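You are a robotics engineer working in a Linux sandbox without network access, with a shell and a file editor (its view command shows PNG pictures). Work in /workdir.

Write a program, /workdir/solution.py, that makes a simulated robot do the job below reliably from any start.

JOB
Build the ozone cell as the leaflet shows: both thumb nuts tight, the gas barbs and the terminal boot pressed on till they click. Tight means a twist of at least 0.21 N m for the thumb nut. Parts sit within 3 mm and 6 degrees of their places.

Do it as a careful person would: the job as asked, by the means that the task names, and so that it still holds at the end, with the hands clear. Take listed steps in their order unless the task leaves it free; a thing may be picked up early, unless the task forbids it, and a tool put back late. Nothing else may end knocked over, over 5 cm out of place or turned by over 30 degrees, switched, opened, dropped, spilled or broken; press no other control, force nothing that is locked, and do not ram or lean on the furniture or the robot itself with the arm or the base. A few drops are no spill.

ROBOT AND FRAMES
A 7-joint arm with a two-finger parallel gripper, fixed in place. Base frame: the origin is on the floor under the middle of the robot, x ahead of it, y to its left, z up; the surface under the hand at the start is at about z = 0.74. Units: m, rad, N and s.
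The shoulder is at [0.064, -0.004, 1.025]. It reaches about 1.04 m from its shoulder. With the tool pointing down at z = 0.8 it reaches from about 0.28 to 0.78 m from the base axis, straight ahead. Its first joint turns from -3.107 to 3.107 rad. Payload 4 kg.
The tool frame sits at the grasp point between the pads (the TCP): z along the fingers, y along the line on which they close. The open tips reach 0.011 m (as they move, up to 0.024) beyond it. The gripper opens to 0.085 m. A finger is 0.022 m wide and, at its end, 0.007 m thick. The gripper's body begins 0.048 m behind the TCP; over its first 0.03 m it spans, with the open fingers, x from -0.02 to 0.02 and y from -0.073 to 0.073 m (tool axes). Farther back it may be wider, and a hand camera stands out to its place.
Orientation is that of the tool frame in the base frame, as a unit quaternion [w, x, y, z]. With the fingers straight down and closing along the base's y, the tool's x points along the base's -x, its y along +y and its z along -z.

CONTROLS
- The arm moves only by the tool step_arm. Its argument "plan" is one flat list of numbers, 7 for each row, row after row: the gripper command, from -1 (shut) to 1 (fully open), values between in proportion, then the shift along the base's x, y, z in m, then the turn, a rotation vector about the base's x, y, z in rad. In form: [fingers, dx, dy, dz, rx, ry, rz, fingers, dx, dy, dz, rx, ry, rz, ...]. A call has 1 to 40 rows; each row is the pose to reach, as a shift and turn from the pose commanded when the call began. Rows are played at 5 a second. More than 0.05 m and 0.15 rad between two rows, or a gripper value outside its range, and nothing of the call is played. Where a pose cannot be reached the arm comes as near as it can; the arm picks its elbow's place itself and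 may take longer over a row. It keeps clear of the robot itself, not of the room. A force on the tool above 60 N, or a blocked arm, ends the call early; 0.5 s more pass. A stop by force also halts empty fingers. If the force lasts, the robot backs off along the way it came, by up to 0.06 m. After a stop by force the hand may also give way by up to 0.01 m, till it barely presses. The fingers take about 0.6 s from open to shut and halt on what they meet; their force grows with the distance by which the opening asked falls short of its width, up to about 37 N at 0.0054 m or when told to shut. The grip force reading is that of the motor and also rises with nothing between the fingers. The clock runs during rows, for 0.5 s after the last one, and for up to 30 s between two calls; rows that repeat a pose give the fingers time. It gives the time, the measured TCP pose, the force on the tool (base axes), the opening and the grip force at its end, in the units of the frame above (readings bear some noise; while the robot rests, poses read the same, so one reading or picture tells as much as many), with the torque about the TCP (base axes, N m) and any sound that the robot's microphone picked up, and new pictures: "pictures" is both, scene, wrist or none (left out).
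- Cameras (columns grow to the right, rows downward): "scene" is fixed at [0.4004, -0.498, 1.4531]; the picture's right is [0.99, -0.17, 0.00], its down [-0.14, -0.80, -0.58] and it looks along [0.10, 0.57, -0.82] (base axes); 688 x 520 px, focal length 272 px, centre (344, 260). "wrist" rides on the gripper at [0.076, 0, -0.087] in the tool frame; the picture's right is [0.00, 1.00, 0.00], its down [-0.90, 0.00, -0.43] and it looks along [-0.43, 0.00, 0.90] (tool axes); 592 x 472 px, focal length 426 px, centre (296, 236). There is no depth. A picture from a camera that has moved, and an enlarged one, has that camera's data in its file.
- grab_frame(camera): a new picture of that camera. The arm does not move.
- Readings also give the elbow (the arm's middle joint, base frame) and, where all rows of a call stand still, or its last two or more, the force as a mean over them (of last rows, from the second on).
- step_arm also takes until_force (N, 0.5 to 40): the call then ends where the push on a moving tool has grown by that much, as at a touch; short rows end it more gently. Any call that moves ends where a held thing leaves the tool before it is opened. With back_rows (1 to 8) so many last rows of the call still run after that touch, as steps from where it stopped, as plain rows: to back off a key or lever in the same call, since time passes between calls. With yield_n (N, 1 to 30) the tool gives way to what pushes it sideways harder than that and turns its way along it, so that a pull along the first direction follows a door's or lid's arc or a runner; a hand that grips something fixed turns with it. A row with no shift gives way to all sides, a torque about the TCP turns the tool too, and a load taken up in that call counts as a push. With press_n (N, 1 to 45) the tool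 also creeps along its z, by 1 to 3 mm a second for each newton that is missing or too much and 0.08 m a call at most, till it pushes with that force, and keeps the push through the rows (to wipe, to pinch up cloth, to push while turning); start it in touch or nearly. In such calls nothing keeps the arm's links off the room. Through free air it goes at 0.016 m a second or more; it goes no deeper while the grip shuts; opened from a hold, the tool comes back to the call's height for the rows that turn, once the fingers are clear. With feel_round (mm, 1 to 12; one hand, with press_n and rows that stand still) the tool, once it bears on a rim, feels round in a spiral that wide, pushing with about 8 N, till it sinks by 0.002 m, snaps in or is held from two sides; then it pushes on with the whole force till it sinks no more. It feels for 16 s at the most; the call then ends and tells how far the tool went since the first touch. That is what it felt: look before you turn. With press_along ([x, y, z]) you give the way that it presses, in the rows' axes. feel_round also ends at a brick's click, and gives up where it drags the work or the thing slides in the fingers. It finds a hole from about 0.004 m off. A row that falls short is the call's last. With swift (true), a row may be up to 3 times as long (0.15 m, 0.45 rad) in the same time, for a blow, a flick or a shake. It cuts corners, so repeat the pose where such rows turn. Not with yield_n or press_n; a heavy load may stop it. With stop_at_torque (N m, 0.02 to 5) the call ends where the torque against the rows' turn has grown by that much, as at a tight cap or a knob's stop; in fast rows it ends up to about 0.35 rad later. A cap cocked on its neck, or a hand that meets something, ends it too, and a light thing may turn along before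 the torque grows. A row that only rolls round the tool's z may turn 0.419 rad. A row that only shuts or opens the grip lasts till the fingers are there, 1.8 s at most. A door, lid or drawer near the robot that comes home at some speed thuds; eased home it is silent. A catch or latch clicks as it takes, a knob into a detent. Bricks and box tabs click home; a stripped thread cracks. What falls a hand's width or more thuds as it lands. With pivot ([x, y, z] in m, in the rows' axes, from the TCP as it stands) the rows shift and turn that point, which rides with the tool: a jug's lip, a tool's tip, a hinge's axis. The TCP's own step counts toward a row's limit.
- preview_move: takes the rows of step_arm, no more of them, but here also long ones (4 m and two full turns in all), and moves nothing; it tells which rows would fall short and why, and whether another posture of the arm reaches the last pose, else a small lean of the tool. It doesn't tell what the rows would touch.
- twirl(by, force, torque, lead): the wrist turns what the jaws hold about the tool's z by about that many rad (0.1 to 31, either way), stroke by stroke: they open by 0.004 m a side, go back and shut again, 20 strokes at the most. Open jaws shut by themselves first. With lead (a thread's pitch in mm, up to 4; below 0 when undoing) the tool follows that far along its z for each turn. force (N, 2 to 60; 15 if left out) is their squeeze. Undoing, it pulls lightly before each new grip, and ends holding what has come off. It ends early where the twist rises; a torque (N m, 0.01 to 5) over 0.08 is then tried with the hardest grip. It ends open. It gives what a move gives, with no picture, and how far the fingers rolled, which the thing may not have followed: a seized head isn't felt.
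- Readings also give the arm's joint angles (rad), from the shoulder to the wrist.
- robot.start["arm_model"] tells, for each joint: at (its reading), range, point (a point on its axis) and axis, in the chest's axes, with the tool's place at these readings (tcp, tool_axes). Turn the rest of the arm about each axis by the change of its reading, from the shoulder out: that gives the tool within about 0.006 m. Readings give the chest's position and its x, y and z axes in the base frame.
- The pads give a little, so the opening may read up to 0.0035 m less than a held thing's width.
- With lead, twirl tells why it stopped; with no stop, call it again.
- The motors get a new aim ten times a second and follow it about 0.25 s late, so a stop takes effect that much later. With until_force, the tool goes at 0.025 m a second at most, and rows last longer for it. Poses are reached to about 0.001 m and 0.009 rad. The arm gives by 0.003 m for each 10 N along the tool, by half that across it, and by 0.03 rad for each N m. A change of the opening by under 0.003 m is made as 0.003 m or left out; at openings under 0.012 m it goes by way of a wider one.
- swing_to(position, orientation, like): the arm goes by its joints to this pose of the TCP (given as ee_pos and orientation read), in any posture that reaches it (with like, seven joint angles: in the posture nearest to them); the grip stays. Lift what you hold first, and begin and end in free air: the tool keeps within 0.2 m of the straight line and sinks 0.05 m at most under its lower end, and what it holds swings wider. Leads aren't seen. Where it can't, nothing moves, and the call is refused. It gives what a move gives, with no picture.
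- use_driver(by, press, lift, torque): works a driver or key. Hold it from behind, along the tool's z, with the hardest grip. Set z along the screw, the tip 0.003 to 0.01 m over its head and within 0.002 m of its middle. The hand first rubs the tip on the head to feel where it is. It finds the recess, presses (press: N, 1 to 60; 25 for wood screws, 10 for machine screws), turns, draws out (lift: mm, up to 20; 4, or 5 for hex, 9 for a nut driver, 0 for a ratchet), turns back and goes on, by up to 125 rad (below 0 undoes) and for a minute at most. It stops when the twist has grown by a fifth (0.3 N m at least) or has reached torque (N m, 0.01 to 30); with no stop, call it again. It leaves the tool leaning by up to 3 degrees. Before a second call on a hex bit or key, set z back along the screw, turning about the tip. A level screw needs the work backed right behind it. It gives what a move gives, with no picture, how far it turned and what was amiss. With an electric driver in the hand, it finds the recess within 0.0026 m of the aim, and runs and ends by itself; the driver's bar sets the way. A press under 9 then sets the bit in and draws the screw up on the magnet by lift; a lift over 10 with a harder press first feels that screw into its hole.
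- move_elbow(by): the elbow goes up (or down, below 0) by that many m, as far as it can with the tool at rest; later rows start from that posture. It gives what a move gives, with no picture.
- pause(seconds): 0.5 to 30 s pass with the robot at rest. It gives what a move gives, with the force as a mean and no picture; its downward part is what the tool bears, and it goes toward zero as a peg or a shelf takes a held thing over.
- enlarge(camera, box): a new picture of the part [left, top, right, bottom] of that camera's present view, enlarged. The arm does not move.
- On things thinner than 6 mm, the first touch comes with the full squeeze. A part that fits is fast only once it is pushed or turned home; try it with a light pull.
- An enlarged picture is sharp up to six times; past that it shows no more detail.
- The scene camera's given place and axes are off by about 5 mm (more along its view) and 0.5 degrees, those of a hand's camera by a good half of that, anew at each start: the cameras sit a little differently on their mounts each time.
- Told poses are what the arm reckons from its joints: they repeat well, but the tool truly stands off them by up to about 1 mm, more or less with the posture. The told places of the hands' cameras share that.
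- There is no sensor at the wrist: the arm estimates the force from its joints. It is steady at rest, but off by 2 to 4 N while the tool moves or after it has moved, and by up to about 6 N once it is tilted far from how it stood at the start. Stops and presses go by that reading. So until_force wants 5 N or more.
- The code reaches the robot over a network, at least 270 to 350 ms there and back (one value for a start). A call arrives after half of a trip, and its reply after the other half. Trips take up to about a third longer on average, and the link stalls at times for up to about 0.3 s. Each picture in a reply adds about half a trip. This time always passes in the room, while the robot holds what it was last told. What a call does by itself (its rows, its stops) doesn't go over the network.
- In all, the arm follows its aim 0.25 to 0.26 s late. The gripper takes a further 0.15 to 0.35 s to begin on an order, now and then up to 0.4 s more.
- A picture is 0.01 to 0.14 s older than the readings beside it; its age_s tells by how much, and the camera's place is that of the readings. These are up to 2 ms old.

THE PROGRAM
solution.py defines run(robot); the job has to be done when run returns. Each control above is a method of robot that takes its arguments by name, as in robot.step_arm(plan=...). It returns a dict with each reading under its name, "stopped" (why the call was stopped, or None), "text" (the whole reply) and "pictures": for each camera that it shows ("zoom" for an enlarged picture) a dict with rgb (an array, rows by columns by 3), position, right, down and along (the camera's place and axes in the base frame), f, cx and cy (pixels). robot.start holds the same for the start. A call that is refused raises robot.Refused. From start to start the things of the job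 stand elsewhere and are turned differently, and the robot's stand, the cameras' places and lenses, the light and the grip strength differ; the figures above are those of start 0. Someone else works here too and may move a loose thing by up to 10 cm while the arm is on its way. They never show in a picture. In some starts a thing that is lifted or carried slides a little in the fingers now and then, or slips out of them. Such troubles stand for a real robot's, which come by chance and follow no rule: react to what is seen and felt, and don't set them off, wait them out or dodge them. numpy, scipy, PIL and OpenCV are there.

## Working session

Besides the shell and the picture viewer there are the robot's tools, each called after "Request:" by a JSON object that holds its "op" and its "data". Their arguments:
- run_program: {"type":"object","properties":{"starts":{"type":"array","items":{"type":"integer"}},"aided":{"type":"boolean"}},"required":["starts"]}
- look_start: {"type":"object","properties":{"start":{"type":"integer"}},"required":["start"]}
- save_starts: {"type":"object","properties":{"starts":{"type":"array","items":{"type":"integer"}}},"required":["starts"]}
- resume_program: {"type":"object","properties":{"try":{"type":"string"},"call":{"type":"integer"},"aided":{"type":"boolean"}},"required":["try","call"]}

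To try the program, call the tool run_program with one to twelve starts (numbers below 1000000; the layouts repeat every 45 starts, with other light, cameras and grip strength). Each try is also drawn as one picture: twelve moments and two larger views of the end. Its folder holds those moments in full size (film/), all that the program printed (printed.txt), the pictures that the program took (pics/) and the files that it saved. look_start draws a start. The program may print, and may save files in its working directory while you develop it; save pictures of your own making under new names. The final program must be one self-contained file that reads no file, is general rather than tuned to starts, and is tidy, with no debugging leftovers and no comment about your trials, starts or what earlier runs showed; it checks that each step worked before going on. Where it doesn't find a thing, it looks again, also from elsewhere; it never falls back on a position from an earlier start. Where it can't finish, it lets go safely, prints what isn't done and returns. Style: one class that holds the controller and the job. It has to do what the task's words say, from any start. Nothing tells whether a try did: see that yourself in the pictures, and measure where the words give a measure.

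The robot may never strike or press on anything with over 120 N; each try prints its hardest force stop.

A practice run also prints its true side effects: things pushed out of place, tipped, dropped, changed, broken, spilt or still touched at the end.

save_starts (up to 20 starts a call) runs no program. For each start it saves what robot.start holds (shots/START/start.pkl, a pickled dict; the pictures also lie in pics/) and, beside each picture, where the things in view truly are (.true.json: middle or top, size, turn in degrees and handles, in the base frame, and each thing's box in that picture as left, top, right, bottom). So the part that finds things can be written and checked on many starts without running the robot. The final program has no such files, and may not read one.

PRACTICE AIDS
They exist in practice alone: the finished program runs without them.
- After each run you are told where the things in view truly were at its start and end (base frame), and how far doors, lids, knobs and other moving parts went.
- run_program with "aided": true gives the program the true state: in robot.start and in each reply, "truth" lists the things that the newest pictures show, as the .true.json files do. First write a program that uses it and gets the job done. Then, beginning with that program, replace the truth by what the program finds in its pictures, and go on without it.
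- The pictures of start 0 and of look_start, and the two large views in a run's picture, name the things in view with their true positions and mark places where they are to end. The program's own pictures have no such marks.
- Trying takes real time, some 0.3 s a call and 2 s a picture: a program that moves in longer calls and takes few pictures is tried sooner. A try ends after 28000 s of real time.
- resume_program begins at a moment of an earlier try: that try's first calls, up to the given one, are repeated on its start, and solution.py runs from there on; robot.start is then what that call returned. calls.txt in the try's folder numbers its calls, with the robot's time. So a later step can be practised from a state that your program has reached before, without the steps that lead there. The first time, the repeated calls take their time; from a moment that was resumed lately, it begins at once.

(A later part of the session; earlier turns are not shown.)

```bash
cd /workdir && ls && wc -l src/*.py dev/*.py && cat build.sh && ls runs | tail -20
```

```text
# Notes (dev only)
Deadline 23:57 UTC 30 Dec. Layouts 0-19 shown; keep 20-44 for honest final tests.
__pycache__
build.sh
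cell.py
dev
pics
runs
shots
solution.py
src
start0
  225 src/00_head.py
   18 src/10_init.py
   48 src/20_camera.py
  152 src/30_edges.py
  100 src/40_find.py
  138 src/50_arm.py
  117 src/60_world.py
  106 src/70_plan.py
   77 src/80_job.py
  169 src/85_set.py
   37 dev/dims.py
   84 dev/h0.py
   40 dev/lib0.py
   51 dev/lib1.py
   15 dev/mont.py
   39 dev/off.py
   13 dev/see.py
   23 dev/sum.py
    3 dev/t1.py
    8 dev/t2.py
   12 dev/t_blk.py
   12 dev/t_cal.py
   18 dev/t_col.py
   29 dev/t_det.py
   11 dev/t_prof.py
 1545 total
#!/bin/bash
cd /workdir; cat src/*.py > cell.py; cp cell.py solution.py
if [ -n "$1" ]; then cat "$@" >> solution.py; fi
python3 -m py_compile solution.py
008_start8
009_start2
010_start2
011_start2
012_start2
013_start2
014_start2
015_start2
016_start2
017_start2
018_start0
018_start3
019_start3
020_start3
021_start3
022_start3
023_start0
023_start1
023_start3
023_start4
```

```bash
cd /workdir && cat src/00_head.py src/10_init.py src/20_camera.py src/30_edges.py
```

```text
"""Builds the ozone cell of the leaflet: stack, head, thumb nuts, boot, barbs and fan.

Every part has a simple solid model. Parts are found by colour and outline in the hand camera's
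pictures, and located by fitting the model's edges. The same models keep the hand clear of things.
Poses are 4 x 4 matrices in the base frame; model sizes are in mm, everything else is in m and rad.
"""
from functools import lru_cache
from types import SimpleNamespace

import cv2
import numpy as np
from scipy.spatial.transform import Rotation

MM = 0.001
TABLE = 0.74
SHOULDER = np.array([0.06, 0.0, 1.025])
UPPER_ARM, FOREARM, HAND = 0.4208, 0.3143, 0.3096
JOINT_LIMITS = np.array([3.05, 2.2, 3.05, 2.53, 3.05, 2.04, 3.05])
OPEN = 0.085
HOVER = 0.1
NUDGES = [(0, 0)] + [(r * np.cos(2.4 * k), r * np.sin(2.4 * k)) for k, r in enumerate(np.linspace(0.5, 1.3, 7) * MM)]
RADII, BEARINGS = np.arange(0.3, 1.1, 0.01), np.arange(-1.3, 1.3, 0.015)
FINGERS_DOWN = np.diag([1.0, -1.0, -1.0, 1.0])


def pose(shift=(0, 0, 0), turn=(0, 0, 0)):
    matrix = np.eye(4)
    matrix[:3, :3] = Rotation.from_rotvec(np.array(turn, float)).as_matrix()
    matrix[:3, 3] = shift
    return matrix


def spin(angle):
    cos, sin = np.cos(angle), np.sin(angle)
    return np.array([[cos, -sin, 0, 0], [sin, cos, 0, 0], [0, 0, 1, 0], [0, 0, 0, 1]])


def pitch(angle):
    cos, sin = np.cos(angle), np.sin(angle)
    return np.array([[cos, 0, sin, 0], [0, 1, 0, 0], [-sin, 0, cos, 0], [0, 0, 0, 1]])


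def lifted(matrix, height):
    return pose((0, 0, height)) @ matrix


def carry(matrix, points):
    return np.asarray(points, float) @ matrix[:3, :3].T + matrix[:3, 3]


def turn_between(start, end):
    return Rotation.from_matrix(end[:3, :3] @ start[:3, :3].T).as_rotvec()


def hand_pose(at, heading, lean, roll=0.0):
    """The tool pointing down, its camera toward the heading; a lean swings the fingers that way."""
    return pose(at, (0, 0, heading)) @ pose(turn=(roll, 0, 0)) @ pitch(-lean) @ FINGERS_DOWN


def wrapped(angle):
    return (angle + np.pi) % (2 * np.pi) - np.pi


def polar(point):
    """How far from the shoulder's axis a point lies, and in which direction."""
    x, y = point[0] - SHOULDER[0], point[1] - SHOULDER[1]
    return np.hypot(x, y), np.arctan2(y, x)


def around(radius, bearing, height):
    x, y = SHOULDER[0] + radius * np.cos(bearing), SHOULDER[1] + radius * np.sin(bearing)
    return np.array([x, y, height + 0 * x])


def gap(first, second):
    """The distance between two poses, seen from above."""
    return float(np.linalg.norm(first[:2, 3] - second[:2, 3]))


def unit(vectors):
    return vectors / (np.linalg.norm(vectors, axis=-1, keepdims=True) + 1e-12)


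def lathe(profile, x=0, y=0):
    """The cones (x, y, z0, z1, r0, r1) of a turned profile of (radius, height) corners."""
    return [(x, y, z0, z1, r0, r1) for (r0, z0), (r1, z1) in zip(profile, profile[1:]) if z1 > z0]


def skin(model, pitch):
    """Points all over a model's surface."""
    def steps(low, high):
        return np.linspace(low, high, 2 + int(abs(high - low) / pitch))

    points = []
    for x, y, z0, z1, r0, r1 in model.cones:
        rims = [(np.interp(z, (z0, z1), (r0, r1)), z) for z in steps(z0, z1)] + [(r, z1) for r in steps(0, r1)[:-1]]
        points += [(x + r * np.cos(a), y + r * np.sin(a), z) for r, z in rims
                   for a in np.linspace(0, 2 * np.pi, 4 + int(8 * r / pitch), endpoint=False)]
    for box in model.boxes:
        grid = np.stack(np.meshgrid(*(steps(*side) for side in box)), axis=-1).reshape(-1, 3)
        points += list(grid[(grid[..., None] == box).any((1, 2))])
    return np.array(points)


def shape(cones=(), boxes=(), bores=()):
    """A model of cones, boxes (x0, x1, y0, y1, z0, z1) and rims of holes (x, y, z, radius)."""
    cones, bores = np.reshape(cones, (-1, 6)) * MM, np.reshape(bores, (-1, 4)) * MM
    boxes = np.sort(np.reshape(boxes, (-1, 3, 2)), axis=2) * MM
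    angles = np.linspace(0, 2 * np.pi, 20, endpoint=False)
    hulls = [np.array([(x + r * np.cos(a), y + r * np.sin(a), z) for z, r in ((z0, r0), (z1, r1)) for a in angles])
             for x, y, z0, z1, r0, r1 in cones]
    hulls += [np.array([(x, y, z) for x in box[0] for y in box[1] for z in box[2]]) for box in boxes]
    corners = np.vstack(hulls)
    middle = (corners.min(0) + corners.max(0)) / 2
    return SimpleNamespace(cones=cones, boxes=boxes, bores=bores, hulls=hulls, corners=corners, middle=middle,
                           radius=np.linalg.norm(corners - middle, axis=1).max())


def ring(outer, inner, height):
    return shape(lathe([(outer, 0), (outer, height)]), bores=[(0, 0, 0, inner), (0, 0, height, inner)])


def tip_reach(width):
    """How far the fingertips stand beyond the tool's frame at an opening."""
    return float(np.interp(width, (0.015, 0.038, 0.056, 0.07, 0.085), (0.024, 0.0226, 0.02, 0.0162, 0.011)))


@lru_cache(maxsize=64)
def fingers(width):
    """The model of the fingers and their links at an opening."""
    jaw, tip = width / 2 / MM, tip_reach(width) / MM
    return shape(boxes=[box for s in (-1, 1) for box in (
        (-11, 11, s * jaw, s * (jaw + 7.3), tip - 38, tip), (-11, 11, s * jaw, s * (jaw + 12), tip - 38, tip - 14),
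        (-17, 17, s * jaw, s * (jaw + 30), tip - 62, tip - 36))])


# The hand's body with the wrist, and its camera, in the tool's frame.
BODY = shape(lathe([(47, -360), (47, -150), (40, -150), (40, -80)]),
             [(-20, 20, -66, 66, -100, -48), (-54, -30, -20, 20, -140, -85), (35, 80, -10, 10, -135, -105),
              (40, 90, -48, 48, -182, -140)])
CAMERA = shape(boxes=[(66, 108, -22, 22, -125, -82)])
BODY_SKIN = np.vstack([skin(BODY, 0.025), skin(CAMERA, 0.025)])

# The cell's frame lies on the table under the electrode: x along the posts, y toward the fan.
POST = [(6.95, 20), (6.95, 121), (3.85, 121), (3.85, 156.3), (3, 157.4)]
ELECTRODE = [(8, 20), (8, 136), (6.5, 138), (3.4, 138), (3.4, 149.7), (2.4, 152)]
COLLAR = [(10, 16), (10, 20.5)]
SHAPES = {
    'base': shape(lathe(POST, -68) + lathe(POST, 68) + lathe(ELECTRODE),
                  [(-89.5, 89.5, -49.5, 79.5, 0, 20)] + [box for s in (-1, 1) for box in (
                      (31 * s, 36 * s, 48, 72, 20, 44), (22 * s, 31 * s, 48, 51.7, 20, 44),
                      (22 * s, 31 * s, 68.3, 72, 20, 44))]),
    'seal': ring(17, 8.4, 8),
    'tube': ring(12, 8.5, 84),
    'disc': ring(28, 12.5, 10),
    'spacer': ring(19, 12.5, 8),
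    'nut': shape(lathe([(8, 0), (8, 5), (14.6, 5), (14.6, 14)]), bores=[(0, 0, 14, 4.2)]),
    'head': shape(lathe(COLLAR, -33) + lathe(COLLAR, 33), [(-86, 86, -22, 22, 0, 16)],
                  [(0, 0, 16, 8.5), (-68, 0, 16, 4.5), (68, 0, 16, 4.5), (-33, 0, 20.5, 5.4), (33, 0, 20.5, 5.4)]),
    'barb': shape(lathe([(2.7, 0), (4, 1.5), (4, 12), (8, 12), (8, 22), (3.5, 22), (3.5, 25), (4.5, 25), (3.5, 30),
                         (4.5, 30), (3.5, 35), (4.5, 35), (3.4, 40)])),
    'boot': shape(lathe([(10, 0), (10, 21), (5.7, 28)]), bores=[(0, 0, 0, 5)]),
    'fan': shape(boxes=[(-7.5, 7.5, -30, 30, 0, 60)]),
    'block': shape(boxes=[(-85, 85, -25, 25, 0, 24)]),
}
SKINS = {kind: skin(model, 0.004) for kind, model in SHAPES.items()}

# How each thing may rest on the table, and how many turns about the vertical then look the same.
# A thing that lies on its side points its lower end along x.
ON_SIDE = (0, -np.pi / 2, 0)
ROUND = 24
RESTS = {(kind, 'upright'): (np.eye(4), ROUND) for kind in ('seal', 'tube', 'disc', 'spacer', 'nut', 'boot')}
RESTS.update({(kind, 'upright'): (np.eye(4), 2) for kind in ('head', 'fan', 'block')})
RESTS.update({('base', 'upright'): (np.eye(4), 1),
              ('barb', 'lying'): (pose((0.020, 0, 0.008), ON_SIDE), 1),
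              ('boot', 'lying'): (pose((0.014, 0, 0.010), ON_SIDE), 1),
              ('tube', 'lying'): (pose((0.042, 0, 0.012), ON_SIDE), 2),
              ('fan', 'lying'): (pose((0.030, 0, 0.0075), ON_SIDE), 4)})

# The least and most redness, blueness and brightness of each thing: logarithms, relative to the mat.
COLOURS = {
    'seal': ((0.5, -0.05, -1.8), (2.5, 0.5, 0.4)),
    'boot': ((0.28, -1.8, -1.0), (1.6, -0.03, 0.6)),
    'nut': ((0.1, -1.4, -1.0), (0.62, 0.16, 1.2)),
    'block': ((0.2, -0.7, -0.6), (0.7, 0.05, 0.8)),
    'disc': ((0.08, 0.02, -2.5), (0.34, 0.34, -0.25)),
    'fan': ((0.05, 0.0, -2.5), (0.34, 0.32, -0.08)),
    'spacer': ((0.08, -0.02, -0.2), (0.32, 0.28, 1.2)),
    'tube': ((0.08, -0.12, -0.6), (0.34, 0.2, 1.0)),
    'barb': ((0.06, -0.05, -0.8), (0.34, 0.28, 1.0)),
    'head': ((0.08, 0.1, -0.8), (0.3, 0.38, 0.5)),
    'base': ((0.1, 0.04, -0.7), (0.32, 0.28, 0.8)),
}

# Each part's width between the pads, and the height above its foot down to which the fingers cover it.
GRIPS = {'seal': (34, 1.8), 'tube': (24, 62), 'disc': (56, 2), 'spacer': (38, 1.8), 'head': (44, 3), 'nut': (30, 7),
         'boot': (20, 6.5), 'barb': (16, 24), 'fan': (60, 42)}


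RINGS = ('disc', 'spacer')
CLICKING = ('boot', 'barb')

# The hardest push that a part gets, and the opening with which the fingertips can press on its top.
PUSHES = {'seal': 30, 'tube': 22, 'disc': 8, 'spacer': 8, 'head': 12, 'nut': 5, 'boot': 46, 'barb': 50, 'fan': 15}
TAMPING = {'seal': 20, 'disc': 30, 'head': 22, 'boot': 0, 'barb': 0, 'fan': 0}
THREAD_PITCH, NUT_TORQUE = 1.25, 0.3


def opening(kind):
    """The opening of the fingers with which they pass a part."""
    return (GRIPS[kind][0] + (2 if kind == 'barb' else 8)) * MM


def step(kind, foot, clear, bite, guide='base'):
    """A part's place in the cell, and the heights at which its foot clears its seat and enters it."""
    place = pose(np.array(foot) * MM, (0, 0, np.pi / 2 if kind == 'fan' else 0))
    return SimpleNamespace(kind=kind, place=place, clear=TABLE + clear * MM, bite=TABLE + bite * MM, guide=guide)


STEPS = [step('seal', (0, 0, 20), 158, 138), step('tube', (0, 0, 28), 158, 138),
         *(step(('disc', 'spacer')[k % 2], (0, 0, 28 + 9 * k + k % 2), 158, 112, 'tube') for k in range(9)),
         step('seal', (0, 0, 112), 158, 138), step('head', (0, 0, 121), 158, 144.5),
         step('nut', (-68, 0, 137), 158, 158), step('nut', (68, 0, 137), 158, 158),
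         step('boot', (0, 0, 138), 152, 152), step('barb', (-33, 0, 130), 146, 142, 'head'),
         step('barb', (33, 0, 130), 146, 142, 'head'), step('fan', (0, 60, 20), 60, 44)]


class OzoneCell:
    """The controller and the job."""

    def __init__(self, robot):
        self.robot = robot
        self.drift = np.eye(4)  # from the arm's readings to the frame of the hand camera's told places
        self.note(robot.start)
        self.on_hand = np.linalg.inv(self.tool) @ self.told_pose(robot.start['pictures']['wrist'])
        self.mount = np.eye(4)  # how the hand camera truly sits, relative to its told place
        self.aim = self.tool  # the pose last commanded
        self.grip = OPEN  # the opening last commanded
        self.things = []  # what lies about on the mat
        self.built = []  # the base and the parts on it, with their places in the cell's frame
        self.cell = None
        self.held = None  # the part in the hand, with its pose in the tool's frame
        self.clutter = np.zeros((len(RADII), len(BEARINGS)))  # heights of the things that have no model

    # ------------------------------------------------------------------ the hand camera

    def look(self):
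        """A new picture of the hand camera. Once calibrated, the arm's readings are brought in line with its place."""
        picture = self.robot.grab_frame(camera='wrist')['pictures']['wrist']
        if self.built:
            shift = pose(picture['position'] - carry(self.tool, self.on_hand[:3, 3]))
            self.drift, self.aim, self.tool = shift @ self.drift, shift @ self.aim, shift @ self.tool
        return self.prepare(picture, self.tool, self.width)

    @staticmethod
    def told_pose(picture):
        told = pose(picture['position'])
        told[:3, :3] = Rotation.from_matrix(np.c_[picture['right'], picture['down'], picture['along']]).as_matrix()
        return told

    def prepare(self, picture, tool, width):
        rgb = np.asarray(picture['rgb'])
        smooth = cv2.GaussianBlur(rgb.astype(np.float32), (0, 0), 0.7)
        smooth -= 0.5 * smooth.mean(2, keepdims=True)
        grain = np.median(np.linalg.norm(smooth[:, 2:] - smooth[:, :-2], axis=2))
        return SimpleNamespace(rgb=rgb, smooth=smooth, grain=max(1.2, 1.2 * grain), maps=None, f=picture['f'],
                               centre=np.array([picture['cx'], picture['cy']]) - 0.5, told=self.told_pose(picture),
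                               tool=tool, screens=[(fingers(width), tool), (BODY, tool)])

    def camera(self, view):
        return view.told @ self.mount

    def project(self, view, points):
        camera = self.camera(view)
        local = (np.asarray(points) - camera[:3, 3]) @ camera[:3, :3]
        return view.centre + view.f * local[..., :2] / np.maximum(local[..., 2:], 0.005)

    def on_level(self, view, pixels, height):
        """Where the rays through pixels meet a level plane."""
        camera = self.camera(view)
        flat = (np.asarray(pixels, float) - view.centre) / view.f
        rays = flat @ camera[:3, :2].T + camera[:3, 2]
        return camera[:3, 3] + rays * (height - camera[2, 3]) / np.minimum(rays[..., 2:], -0.01)

    def silhouette(self, view, model, where, corner=(0, 0), size=None):
        """The pixels that a model covers, in the whole picture or in a window of it."""
        mask = np.zeros(view.rgb.shape[:2] if size is None else size, np.uint8)
        for hull in model.hulls:
            pixels = (self.project(view, carry(where, hull)) - corner).clip(-2e4, 2e4)
            cv2.fillConvexPoly(mask, cv2.convexHull(np.round(pixels * 8).astype(np.int32)), 1, shift=3)
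        return mask

    # ------------------------------------------------------------------ fitting models to pictures

    @staticmethod
    def distance(model, where, points):
        """The signed distance of points from a model that stands at a pose."""
        x, y, z = np.moveaxis(carry(np.linalg.inv(where), points), -1, 0).astype(np.float32, order='C')
        solids = [(np.sqrt((x - x0) ** 2 + (y - y0) ** 2) - r0 - (r1 - r0) * ((z - z0) / (z1 - z0)).clip(0, 1),
                   np.maximum(z0 - z, z - z1)) for x0, y0, z0, z1, r0, r1 in model.cones.tolist()]
        solids += [[np.maximum(low - value, value - high) for value, (low, high) in zip((x, y, z), box)]
                   for box in model.boxes.tolist()]
        return np.min([np.sqrt(sum(out.clip(0) ** 2 for out in solid)) + np.max(solid, axis=0).clip(None, 0)
                       for solid in solids], axis=0)

    def outline(self, view, model, where, screens=()):
        """Points on the model's edges that the view can see, and their tangents, in the model's frame."""
        eye = carry(np.linalg.inv(where), self.camera(view)[:3, 3])
        circles, lines = {tuple(bore) for bore in model.bores}, []
        for x, y, z0, z1, r0, r1 in model.cones:
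            circles |= {(x, y, z0, r0), (x, y, z1, r1)}
            away = np.hypot(eye[0] - x, eye[1] - y)
            width = r0 + (r1 - r0) * (eye[2] - z0) / (z1 - z0)
            if abs(width) < away:
                for angle in np.arctan2(eye[1] - y, eye[0] - x) + np.array([-1, 1]) * np.arccos(width / away):
                    lines.append([(x + r * np.cos(angle), y + r * np.sin(angle), z) for z, r in ((z0, r0), (z1, r1))])
        for corners in model.hulls[len(model.cones):]:
            lines += [corners[[i, i + bit]] for bit in (1, 2, 4) for i in range(8) if not i & bit]
        points, tangents = [], []
        for x, y, z, r in sorted(circles):
            angles = np.linspace(0, 2 * np.pi, int(500 * r ** 0.5), endpoint=False)
            points.append(np.c_[x + r * np.cos(angles), y + r * np.sin(angles), np.full(len(angles), z)])
            tangents.append(np.c_[-np.sin(angles), np.cos(angles), 0 * angles])
        for start, end in np.array(lines).reshape(-1, 2, 3):
            count = max(2, int(110 * np.linalg.norm(end - start) ** 0.5))
            points.append(start + np.outer((np.arange(count) + 1) / (count + 1), end - start))
            tangents.append(np.tile(unit(end - start), (count, 1)))
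        points, tangents = np.vstack(points), np.vstack(tangents)
        pixels = self.project(view, carry(where, points))
        seen = np.all((pixels > 5) & (pixels < np.array(view.rgb.shape[1::-1]) - 6), axis=1)
        seen &= np.linalg.norm(np.cross(unit(eye - points), tangents), axis=1) > 0.2
        steps = np.cumsum(np.minimum(0.0005 * 1.15 ** np.arange(60), 0.005))
        for other, at in [(model, where), *screens]:
            doubt = seen.copy()
            if other is not model:
                u, v = np.round(pixels[seen]).astype(int).T
                doubt[seen] = cv2.dilate(self.silhouette(view, other, at), np.ones((7, 7)))[v, u] > 0
            rays = carry(where, points[doubt, None] + unit(eye - points[doubt])[:, None] * steps[:, None])
            seen[doubt] = self.distance(other, at, rays).min(1) > (-0.00012 if other is model else 0.0008)
        return points[seen], tangents[seen]

    def normals(self, view, where, points, tangents):
        """The pixels of edge points, and the directions across the edges there."""
        pixels = self.project(view, carry(where, points))
        along = unit(self.project(view, carry(where, points + 1e-4 * tangents)) - pixels)
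        return pixels, along[:, ::-1] * [-1, 1]

    @staticmethod
    def match(view, pixels, normals, reach):
        """For each pixel: how far along its normal the likeliest edge lies, and whether there is one."""
        offsets = np.arange(-reach - 1.5, reach + 1.6, 0.5)
        grid = pixels[:, None] + normals[:, None] * offsets[:, None]
        strip = sum(cv2.remap(view.smooth, (grid + side * normals[:, None, ::-1] * [-1, 1]).astype(np.float32), None,
                              cv2.INTER_CUBIC, borderMode=cv2.BORDER_REPLICATE) for side in (-1, 0, 1)) / 3
        slope = np.linalg.norm(strip[:, 2:] - strip[:, :-2], axis=2)
        before, here, after = slope[:, :-2], slope[:, 1:-1], slope[:, 2:]
        merit = np.sqrt(here) * np.exp(-(offsets[2:-2] / reach) ** 2)
        merit *= (here >= before) & (here > after) & (here > view.grain)
        best = np.arange(len(pixels)), merit.argmax(1)
        fine = 0.25 * (before[best] - after[best]) / np.minimum(before[best] - 2 * here[best] + after[best], -1e-6)
        return offsets[2:-2][best[1]] + fine.clip(-0.5, 0.5), merit[best] > 0

    @staticmethod
    def nudged(model, where, twist, axes):
        """The pose after a shift and a turn about the model's middle, both given in some axes."""
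        middle = carry(where, model.middle)
        return pose(middle + axes @ twist[:3], axes @ twist[3:]) @ pose(-middle) @ where

    def fit(self, views, model, where, spread, axes=np.eye(3), screens=(), reach=4.0, calibrate=False):
        """Moves a model onto the edges in the views; returns its pose and the share of its edges found.

        spread tells how far the pose may be off: shifts and turns along the axes. To calibrate is to
        correct the hand camera's mount as well."""
        spread = np.r_[np.maximum(spread, 1e-7), np.repeat([0.004, 0.008], 3) if calibrate else []]
        moved, support = np.zeros(len(spread)), 0.0
        for step, radius in enumerate(np.maximum(reach * 0.75 ** np.arange(9), 1.5)):
            if step % 4 == 0:
                edges = [self.outline(view, model, where, [*screens, *view.screens]) for view in views]
            rows, misses, found = [], [], []
            for view, (points, tangents) in zip(views, edges):
                if len(points) < 12:
                    continue
                pixels, normals = self.normals(view, where, points, tangents)
                miss, there = self.match(view, pixels, normals, round(2 * radius) / 2)
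                camera, world = self.camera(view), carry(where, points)
                local = (world - camera[:3, 3]) @ camera[:3, :3]
                pull = np.c_[normals, -(normals * local[:, :2]).sum(1) / local[:, 2]] * view.f / local[:, 2:]
                push = pull @ camera[:3, :3].T
                row = [push @ axes, np.cross(world - carry(where, model.middle), push) @ axes]
                rows.append(np.hstack(row + ([-pull, -np.cross(local, pull)] if calibrate else [])))
                misses.append(miss)
                found.append(there)
            if not rows:
                return where, 0.0
            rows, misses, found = np.vstack(rows), np.concatenate(misses), np.concatenate(found)
            change = np.zeros(len(spread))
            for _ in range(4):
                left = misses - rows @ change
                weight = found / (1 + (left / (0.3 * radius)) ** 2) ** 2 * min(1.0, 150 * len(views) / len(rows))
                change = np.linalg.solve(rows.T @ (weight[:, None] * rows) + np.diag(spread ** -2),
                                         rows.T @ (weight * misses) - moved / spread ** 2)
            moved += change
            where = self.nudged(model, where, change[:6], axes)
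            if calibrate:
                self.mount = self.mount @ pose(change[6:9], change[9:])
            support = float(np.mean(found * np.exp(-(misses - rows @ change) ** 2)))
        return where, support

    def seek(self, view, model, where, spread, axes=np.eye(3), screens=()):
        """Like fit, for a pose that may be far off: first tries many poses within the spread."""
        spread = np.asarray(spread, float)
        points, tangents = self.outline(view, model, where, [*screens, *view.screens])
        if len(points) < 12:
            return where, 0.0
        points, tangents = (values[::1 + len(points) // 250] for values in (points, tangents))
        normals = self.normals(view, where, points, tangents)[1]
        sectors = np.round(np.arctan2(normals[:, 1], normals[:, 0]) * 8 / np.pi).astype(int) % 8
        middle = carry(where, model.middle)
        arms = carry(where, points) - middle
        dice = np.random.default_rng(0)
        twists = np.vstack([np.zeros(6), dice.normal(size=(5000, 6)) * spread])
        for blur, shrink in ((2, 0.25), (1, 0.1), (0, 0)):
            turns = Rotation.from_rotvec(twists[:, 3:] @ axes.T).as_matrix()
            pixels = self.project(view, middle + (twists[:, :3] @ axes.T)[:, None] + arms @ turns.transpose(0, 2, 1))
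            u, v = (np.round(pixels[..., k]).clip(0, view.rgb.shape[1 - k] - 1).astype(int) for k in (0, 1))
            merit = self.edge_maps(view)[blur][sectors, v, u].mean(1)
            merit -= 0.004 * ((twists / np.maximum(spread, 1e-7)) ** 2).sum(1)
            best = twists[np.argsort(-merit)[:25]]
            twists = np.vstack([best, np.repeat(best, 60, axis=0) + dice.normal(size=(1500, 6)) * spread * shrink])
        starts = (where, self.nudged(model, where, best[0], axes))
        return max((self.fit([view], model, start, spread, axes, screens, 3.0) for start in starts), key=lambda f: f[1])

    @staticmethod
    def edge_maps(view):
        """How clearly an edge of each of eight directions passes near a pixel, for three tolerances."""
        if view.maps is None:
            dx, dy = (cv2.Sobel(view.smooth, cv2.CV_32F, k, 1 - k, scale=1 / 8) for k in (1, 0))
            slopes = [np.linalg.norm(dx * np.float32(np.cos(a)) + dy * np.float32(np.sin(a)), axis=2)
                      for a in np.arange(8) * np.pi / 8]
            sharp = [np.tanh((slopes[k] - slopes[k - 4]).clip(0) / (2.5 * view.grain)) for k in range(8)]
            view.maps = [np.array([cv2.blur(cv2.dilate(one, np.ones((size, size))), (size, size)) for one in sharp])
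                         for size in (1, 3, 5)]
        return view.maps
```

```bash
cd /workdir && cat src/40_find.py src/50_arm.py src/60_world.py
```

```text
    # ------------------------------------------------------------------ finding things on the mat

    def segment(self, view, screens):
        """Sets the view's colours relative to the mat, and its masks of the mat and of the hand."""
        logs = np.log(cv2.GaussianBlur(view.rgb.astype(np.float32), (0, 0), 0.8) + 8)
        tint = logs[..., [0, 2, 1]] - logs[..., 1:2] * np.float32([1, 1, 0])
        red, blue = tint[..., 0], tint[..., 1]
        green = (red < -0.1) & (red + blue < -0.17) & (blue > red - 0.12) & (blue < 0.05)
        view.tint = tint - (np.median(tint[green], axis=0) if green.mean() > 0.02 else np.float32([-0.22, -0.16, 5]))
        red, blue = view.tint[..., 0], view.tint[..., 1]
        view.hidden = cv2.dilate(sum(self.silhouette(view, *one) for one in [*view.screens, *screens]), np.ones((11, 11))) > 0
        view.mat = (0.8 * red + 0.6 * blue < 0.125) & (np.abs(0.6 * red - 0.8 * blue) < 0.13) & ~view.hidden

    @staticmethod
    def blobs(view):
        """The contours of patches that aren't mat, as a whole and split up by their colours."""
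        red, blue, light = np.moveaxis(view.tint, 2, 0)
        other = ~view.mat & ~view.hidden
        grey = other & (red < 0.36) & (blue > red - 0.27)
        masks = (other, other & ~grey, other & (red > 0.62), grey, grey & (light < -0.35), grey & (light > -0.1),
                 cv2.morphologyEx(grey.astype(np.uint8), cv2.MORPH_OPEN, np.ones((17, 17))))
        for mask in masks:
            mask = cv2.morphologyEx(mask.astype(np.uint8), cv2.MORPH_CLOSE, np.ones((3, 3)))
            contours, family = cv2.findContours(mask, cv2.RETR_CCOMP, cv2.CHAIN_APPROX_NONE)
            yield from (one for k, one in enumerate(contours) if family[0, k, 3] < 0 and cv2.contourArea(one) > 60)

    @staticmethod
    def thing(kind, rest, stand):
        """A thing at rest; its stand is the level frame under its middle."""
        return SimpleNamespace(kind=kind, rest=rest, stand=stand, pose=stand @ RESTS[kind, rest][0], score=0.0, range=1.0)

    def guesses(self, view, contour, kinds):
        """The things whose colour and silhouette suit a patch."""
        left, top, wide, high = cv2.boundingRect(contour)
        corner, size = (left - wide // 2, top - high // 2), (2 * high, 2 * wide)
        patch = cv2.drawContours(np.zeros(size, np.uint8), [contour - corner], 0, 1, -1)
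        v, u = np.add(np.nonzero(patch), np.array(corner)[::-1, None])
        colour = np.median(view.tint[v, u][~view.mat[v, u]], axis=0)
        for (kind, rest), (_, fold) in RESTS.items():
            model = SHAPES[kind]
            if kind not in kinds or np.any(colour < COLOURS[kind][0]) or np.any(colour > COLOURS[kind][1]):
                continue
            height = TABLE + carry(RESTS[kind, rest][0], model.hulls[-1 if kind != 'base' else -7]).mean(0)[2]
            _, sides, slant = cv2.minAreaRect(np.float32(self.on_level(view, contour[:, 0], height)[:, :2] / MM))
            if not 0.4 < np.hypot(*sides) * MM / (2 * model.radius) < 1.7:
                continue
            aim, tried = self.on_level(view, (u.mean(), v.mean()), height), []
            apart = 10 if (kind, rest) == ('fan', 'upright') else 90
            for yaw in [0] if fold == ROUND else np.radians(slant + np.arange(0, 360 / fold, apart)):
                stand = pose((*aim[:2], TABLE), (0, 0, yaw))
                for _ in range(3):
                    guess = self.thing(kind, rest, stand)
                    drawn = self.silhouette(view, model, guess.pose, corner, size)
                    mass = cv2.moments(drawn)
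                    middle = np.array([mass['m10'], mass['m01']]) / max(mass['m00'], 1) + corner
                    stand = pose(aim - self.on_level(view, middle, height)) @ stand
                guess.score = (drawn & patch).sum() / (drawn | patch).sum()
                tried.append(guess)
            tried.sort(key=lambda one: -one.score)
            yield from (one for one in tried[:2] if one.score > max(0.62, tried[0].score - 0.15))

    def settle(self, view, thing, reach=4.0):
        """The thing, fitted to the view as it rests, with a score for how well it fits."""
        model, (resting, fold) = SHAPES[thing.kind], RESTS[thing.kind, thing.rest]
        spread = (0.004, 0.004, 0.0005, 0, 0, 0 if fold == ROUND else 0.1)
        where, support = self.fit([view], model, thing.pose, spread, reach=reach)
        fitted = self.thing(thing.kind, thing.rest, where @ np.linalg.inv(resting))
        fitted.score = support + thing.score
        fitted.range = np.linalg.norm(self.camera(view)[:3, 3] - where[:3, 3])
        return fitted

    def overlap(self, first, second):
        """Whether two things can't both be there."""
        if gap(first.stand, second.stand) > SHAPES[first.kind].radius + SHAPES[second.kind].radius:
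            return False
        return gap(first.stand, second.stand) < 0.012 or any(
            self.distance(SHAPES[a.kind], a.pose, carry(b.pose, SKINS[b.kind])).min() < -0.0035
            for a, b in ((first, second), (second, first)))

    def spot(self, view, screens=(), kinds=(*GRIPS, 'block')):
        """The things that a view shows on the mat."""
        self.segment(view, screens)
        guesses = sorted((one for contour in self.blobs(view) for one in self.guesses(view, contour, kinds)),
                         key=lambda one: -one.score)
        tried, fits = [], []
        for guess in guesses:
            if any(guess.kind == one.kind and np.abs(guess.pose - one.pose).max() < 0.1
                   and gap(guess.stand, one.stand) < 0.003 for one in tried):
                continue
            tried.append(guess)
            inside = self.silhouette(view, SHAPES[guess.kind], guess.pose)
            around = cv2.dilate(inside, np.ones((11, 11))) > cv2.dilate(inside, np.ones((5, 5)))
            if view.mat[around].sum() > 0.5 * (around & ~view.hidden).sum() > 0.25 * around.sum():
                fits.append(self.settle(view, guess))
        found = []
        for one in sorted(fits, key=lambda one: -one.score):
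            if one.score > (1.15 if one.kind == 'barb' else 1.4) and not any(self.overlap(one, other) for other in found):
                found.append(one)
        return found

    # ------------------------------------------------------------------ the arm

    def note(self, reply):
        turn = Rotation.from_quat(np.roll(reply['orientation'], -1)).as_rotvec()
        self.tool = self.drift @ pose(reply['ee_pos'], turn)
        self.width = reply['gripper_width']
        self.reply = reply
        return reply

    @staticmethod
    def wrist_offset(tool):
        return tool[:3, 3] - HAND * tool[:3, 2] - SHOULDER

    def joints_for(self, tool, like=np.zeros(7), wary=0.0):
        """The joint angles that reach a pose with the elbow up; the wrist is bent the way nearest to a posture."""
        wrist = self.wrist_offset(tool)
        far = np.linalg.norm(wrist)
        shoulder = np.arccos(np.clip((UPPER_ARM ** 2 + far ** 2 - FOREARM ** 2) / (2 * UPPER_ARM * far), -1, 1))
        elbow = np.arccos(np.clip((far ** 2 - UPPER_ARM ** 2 - FOREARM ** 2) / (2 * UPPER_ARM * FOREARM), -1, 1))
        bearing, slope = np.arctan2(wrist[1], wrist[0]), np.arccos(wrist[2] / far) - shoulder
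        hand = (spin(bearing) @ pitch(slope + elbow)).T @ tool
        twist, bend = np.arctan2(hand[1, 2], hand[0, 2]), np.arccos(np.clip(hand[2, 2], -1, 1))
        roll = np.arctan2(hand[2, 1], hand[2, 0])
        postures = [np.array([bearing, slope, 0, elbow, wrapped(flip - twist), sign * bend, wrapped(roll + flip)])
                    for sign, flip in ((1, 0), (-1, np.pi))]
        return min(postures, key=lambda joints: np.abs(joints - like)[4:] @ (1.2, 0.5, 1)
                   + wary * max(0.0, np.abs(joints[[4, 6]]).max() - 2.7))

    @staticmethod
    def tool_at(joints):
        shoulder = pose(SHOULDER) @ spin(joints[0]) @ pitch(joints[1]) @ spin(-joints[2])
        wrist = lifted(pitch(joints[3]), UPPER_ARM) @ lifted(spin(-joints[4]), FOREARM) @ pitch(joints[5])
        return shoulder @ wrist @ lifted(spin(np.pi - joints[6]), HAND)

    def slack(self, tool, like=np.zeros(7)):
        """How far the arm is from its limits and from a stretched elbow or wrist at a pose, in rad."""
        joints = self.joints_for(tool, like)
        return min(np.min(JOINT_LIMITS - np.abs(joints)), joints[3] - 0.2, abs(joints[5]) - 0.1)

    @staticmethod
    def rows(start, end, stride):
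        """Poses on the straight way between two poses, the end included."""
        shift, turn = end[:3, 3] - start[:3, 3], turn_between(start, end)
        count = max(1, int(np.ceil(max(np.linalg.norm(shift) / stride, np.linalg.norm(turn) / 0.14))))
        return [pose(start[:3, 3] + share * shift, share * turn) @ pose(-start[:3, 3]) @ start
                for share in np.arange(1, count + 1) / count]

    def move(self, *goals, grip=None, stride=0.04, **options):
        """Goes straight from goal to goal; returns why the arm stopped short, or None."""
        self.grip = self.grip if grip is None else min(grip, OPEN)
        rows = [row for start, end in zip((self.aim, *goals), goals) for row in self.rows(start, end, stride)]
        while rows:
            plan = []
            while rows and len(plan) < 7 * 40 and np.linalg.norm(turn_between(self.aim, rows[0])) < 2.8:
                row = rows.pop(0)
                plan += [2 * self.grip / OPEN - 1, *(row[:3, 3] - self.aim[:3, 3]), *turn_between(self.aim, row)]
            self.note(self.robot.step_arm(plan=[float(value) for value in plan], **options))
            if self.reply['stopped']:
                self.aim = self.tool
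                return self.reply['stopped']
            self.aim = row
        return None

    def obstacles(self, without=None):
        """Points on all known things."""
        known = [(one.kind, one.pose) for one in self.things if one is not without]
        known += [(one.kind, self.cell @ one.place) for one in self.built]
        return np.vstack([np.zeros((0, 3))] + [carry(where, SKINS[kind]) for kind, where in known])

    def room(self, model, where, points):
        """How near a model comes to some points, up to 0.02 m."""
        local = (points - where[:3, 3]) @ where[:3, :3]
        near = np.all((local > model.corners.min(0) - 0.02) & (local < model.corners.max(0) + 0.02), axis=1)
        return float(self.distance(model, np.eye(4), local[near]).min(initial=0.02))

    def headroom(self, tool):
        """How far the hand's body stays above the table, and above the clutter."""
        points = carry(tool, BODY_SKIN)
        radii, bearings = polar(points.T)
        cells = tuple(np.searchsorted(grid, values).clip(0, len(grid) - 1)
                      for grid, values in ((RADII, radii), (BEARINGS, bearings)))
        return points[:, 2].min() - TABLE, (points[:, 2] - self.clutter[cells]).min() - TABLE

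    def passage(self, tool, points):
        """The room round the hand and its load on their way, which should pass over anything that stands on the mat."""
        models = [(fingers(opening(self.held.kind) if self.held else self.grip), tool), (BODY, tool), (CAMERA, tool)]
        models += [(SHAPES[self.held.kind], tool @ self.held.pose)] if self.held else []
        lowest = min(carry(where, model.corners)[:, 2].min() for model, where in models)
        return min(lowest - TABLE - 0.075, self.headroom(tool)[1] + 0.01, *(self.room(*one, points) for one in models))

    def raised(self, tool, level):
        """A pose brought up to a level and drawn in toward the shoulder."""
        radius, bearing = polar(tool[:3, 3])
        tool = pose(around(min(radius, 0.66), bearing, max(level, tool[2, 3])) - tool[:3, 3]) @ tool
        wrist = self.wrist_offset(tool)
        excess = max(0.0, 1 - np.sqrt(0.715 ** 2 - wrist[2] ** 2) / np.hypot(*wrist[:2]))
        return pose((*(-excess * wrist[:2]), 0)) @ tool

    def travel(self, goal, grip=None):
        """Goes to a pose in free air, no higher than the things on the way call for."""
        points, now = self.obstacles(), np.array(self.reply['joint angles'])
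        then = self.joints_for(goal, now, wary=50)
        regrip = grip is not None and grip != self.grip
        self.grip = grip if regrip else self.grip
        enough, ways = min(0.015, self.passage(self.aim, points) - 0.002, self.passage(goal, points) - 0.002), []
        for level in (None, *(max(self.aim[2, 3], goal[2, 3]) + np.arange(-1, 6) * 0.03)):
            start, end = (tool if level is None else self.raised(tool, level) for tool in (self.aim, goal))
            first, last = self.joints_for(start, now), self.joints_for(end, then)
            postures = np.linspace(first, last, 3 + int(np.max(np.abs(last - first) / (0.06, 0.06, 1, 0.08, 0.12, 0.12, 0.2))))
            way = [*self.rows(self.aim, start, 0.04), *map(self.tool_at, postures), *self.rows(end, goal, 0.04)]
            ways.append((min(self.passage(tool, points) for tool in way), start, postures, end))
            if ways[-1][0] >= enough:
                break
        _, start, postures, end = max(ways, key=lambda way: way[0])
        stop = self.move(start) if regrip or not np.allclose(start, self.aim) else None
        stop = stop or self.swing(postures, end)
        return stop or (None if np.allclose(end, goal) else self.move(goal))

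    def swing(self, postures, goal):
        """Goes through postures by the joints, in as many swings as it takes to keep to them."""
        tools = [self.tool_at(joints) for joints in postures]
        places = np.array([tool[:3, 3] for tool in tools])
        astray = np.linalg.norm(places - np.linspace(places[0], places[-1], len(places)), axis=1).max()
        if np.abs(postures[-1] - self.reply['joint angles']).max() < 0.15:
            return self.move(goal)
        if len(postures) < 5 or astray < 0.15 and places[:, 2].min() > places[[0, -1], 2].min() - 0.03:
            try:
                orientation = np.roll(Rotation.from_matrix(goal[:3, :3]).as_quat(), 1)
                self.note(self.robot.swing_to(position=(goal - self.drift)[:3, 3].tolist(),
                                              orientation=orientation.tolist(), like=postures[-1].tolist()))
                self.aim = self.tool if self.reply['stopped'] else goal
                return self.reply['stopped']
            except self.robot.Refused:
                if len(postures) < 5:
                    return self.move(*tools[1:-1], goal)
        half = len(postures) // 2
        return self.swing(postures[:half + 1], tools[half]) or self.swing(postures[half:], goal)

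    # ------------------------------------------------------------------ keeping track of the things

    def assembly(self):
        return [(SHAPES[one.kind], self.cell @ one.place) for one in self.built]

    def known(self, kind):
        return [one for one in self.things if one.kind == kind]

    def forget(self, *gone):
        self.things = [one for one in self.things if not any(one is other for other in gone)]

    def observe(self, view):
        """Forgets the things that a view shows to be gone and adds those it shows; returns the latter."""
        found = self.spot(view, self.assembly() + self.load())
        for old in list(self.things):
            inside = self.silhouette(view, SHAPES[old.kind], old.pose) > 0
            pixel = self.project(view, old.stand[:3, 3])
            if np.all((pixel > 10) & (pixel < np.array(view.rgb.shape[1::-1]) - 10)) and view.mat[inside].mean() > 0.7:
                self.forget(old)
        for new in found:
            rivals = [old for old in self.things if self.overlap(new, old)]
            if all(new.score - 0.5 * new.range > old.score - 0.5 * old.range - 0.15 * (new.kind == old.kind)
                   for old in rivals):
                self.forget(*rivals)
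                self.things.append(new)
        return found

    def load(self):
        return [(SHAPES[self.held.kind], self.tool @ self.held.pose)] if self.held else []

    def look_down(self, radius, bearing, height):
        """A view straight down from a place of the camera."""
        tool = hand_pose((0, 0, 0), bearing, 0.44)
        self.travel(pose(around(radius, bearing, height) - (tool @ self.on_hand)[:3, 3]) @ tool,
                    None if self.held else OPEN)
        return self.look()

    def survey(self):
        """Finds the cell's base, calibrates the camera on it, and finds everything else."""
        views = []
        for radius, bearings in ((0.57, np.linspace(1, -1, 7)), (0.42, np.linspace(-1, 1, 7))):
            views += [self.look_down(radius, bearing, 1.35) for bearing in bearings]
            bases = [one for view in views for one in self.spot(view, kinds=('base',)) if one.score > 1.4]
            if bases:
                break
        else:
            raise RuntimeError('the base of the cell is not to be seen')
        self.cell = max(bases, key=lambda one: one.score).pose
        close = self.calibrate()
        self.built = [SimpleNamespace(kind='base', place=np.eye(4))]
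        for view in views + close:
            self.observe(view)
        self.map_clutter(views)

    def calibrate(self):
        """Fits the base and the camera's mount to views from four sides; returns the views."""
        views = []
        for height in (0.98, 1.01):
            bearing = polar(self.cell[:3, 3])[1]
            for heading in np.array([-2.36, -0.79, 0.79, 2.36]) * (-1 if views else 1):
                self.travel(hand_pose((*self.cell[:2, 3], height), bearing + heading, 0), OPEN)
                views.append(self.look())
            self.mount = np.eye(4)
            self.cell = pose((0, 0, TABLE - self.cell[2, 3])) @ self.cell
            for reach in (14, 8, 4, 2.5):
                self.cell, support = self.fit(views, SHAPES['base'], self.cell, (0.004, 0.004, 0.0003, 0.001, 0.001, 0.03),
                                              reach=reach, calibrate=True)
            if support > 0.6:
                self.on_hand[:3, 3] = np.mean([(np.linalg.inv(view.tool) @ view.told)[:3, 3] for view in views], axis=0)
                return views
        raise RuntimeError('the base of the cell does not look as it should')

    def map_clutter(self, views):
        """Takes the far places where no view shows the mat or a known thing for rising obstacles."""
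        ground = np.moveaxis(around(*np.meshgrid(RADII, BEARINGS, indexing='ij'), TABLE), 0, -1)
        free = np.tile(RADII[:, None] < 0.64, len(BEARINGS))
        for view in views:
            mask = view.mat.astype(np.uint8)
            for model, where in self.assembly() + [(SHAPES[one.kind], one.pose) for one in self.things]:
                mask |= cv2.dilate(self.silhouette(view, model, where), np.ones((9, 9)))
            mask = cv2.morphologyEx(mask, cv2.MORPH_OPEN, np.ones((5, 5)))
            free |= cv2.remap(mask, self.project(view, ground).astype(np.float32), None, cv2.INTER_NEAREST) > 0
        taken = cv2.morphologyEx((~free).astype(np.uint8), cv2.MORPH_OPEN, np.ones((4, 3)))
        heights = np.zeros(taken.shape, np.float32)
        for row in range(1, len(RADII)):
            heights[row] = taken[row] * np.clip(heights[row - 1] + 1.6 * (RADII[1] - RADII[0]), 0.05, 0.3)
        self.clutter = cv2.dilate(heights, np.ones((1, 5)))

    def search(self, kind, near=None):
        """Looks for one more part of a kind about a place and the cell and, where none is known, all over the mat."""
        count = len(self.known(kind))
        places = [(np.clip(polar(point)[0] - 0.02, 0.38, 0.66), polar(point)[1], 1.2)
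                  for point in (near, self.cell[:3, 3]) if point is not None]
        for radius, height, views in () if count else ((0.57, 1.35, 7), (0.62, 1.18, 9), (0.4, 1.18, 7)):
            places += [(radius, bearing, height) for bearing in np.linspace(1.05, -1.05, views) * (-1) ** (views == 9)]
        for place in places:
            self.observe(self.look_down(*place))
            if len(self.known(kind)) > count:
                return
        if not count:
            raise RuntimeError(f'no {kind} is to be seen')

    def find_cell(self):
        """Finds the cell's base again, in case it has been moved."""
        radius, bearing = polar(self.cell[:3, 3])
        for aside in (0, 0.25, -0.25):
            view = self.look_down(np.clip(radius + 0.03, 0.42, 0.62), bearing + aside, 1.3)
            starts = [one.pose for one in self.spot(view, self.load(), ('base',))] + [self.cell]
            screens = self.load()
            fits = [self.seek(view, SHAPES['base'], start, (0.006, 0.006, 0, 0, 0, 0.06), screens=screens) for start in starts]
            where, support = max(fits, key=lambda fit: fit[1])
            if support > 0.45:
                self.cell = where
                self.observe(view)
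                return
        raise RuntimeError('the base of the cell is not to be seen')
```

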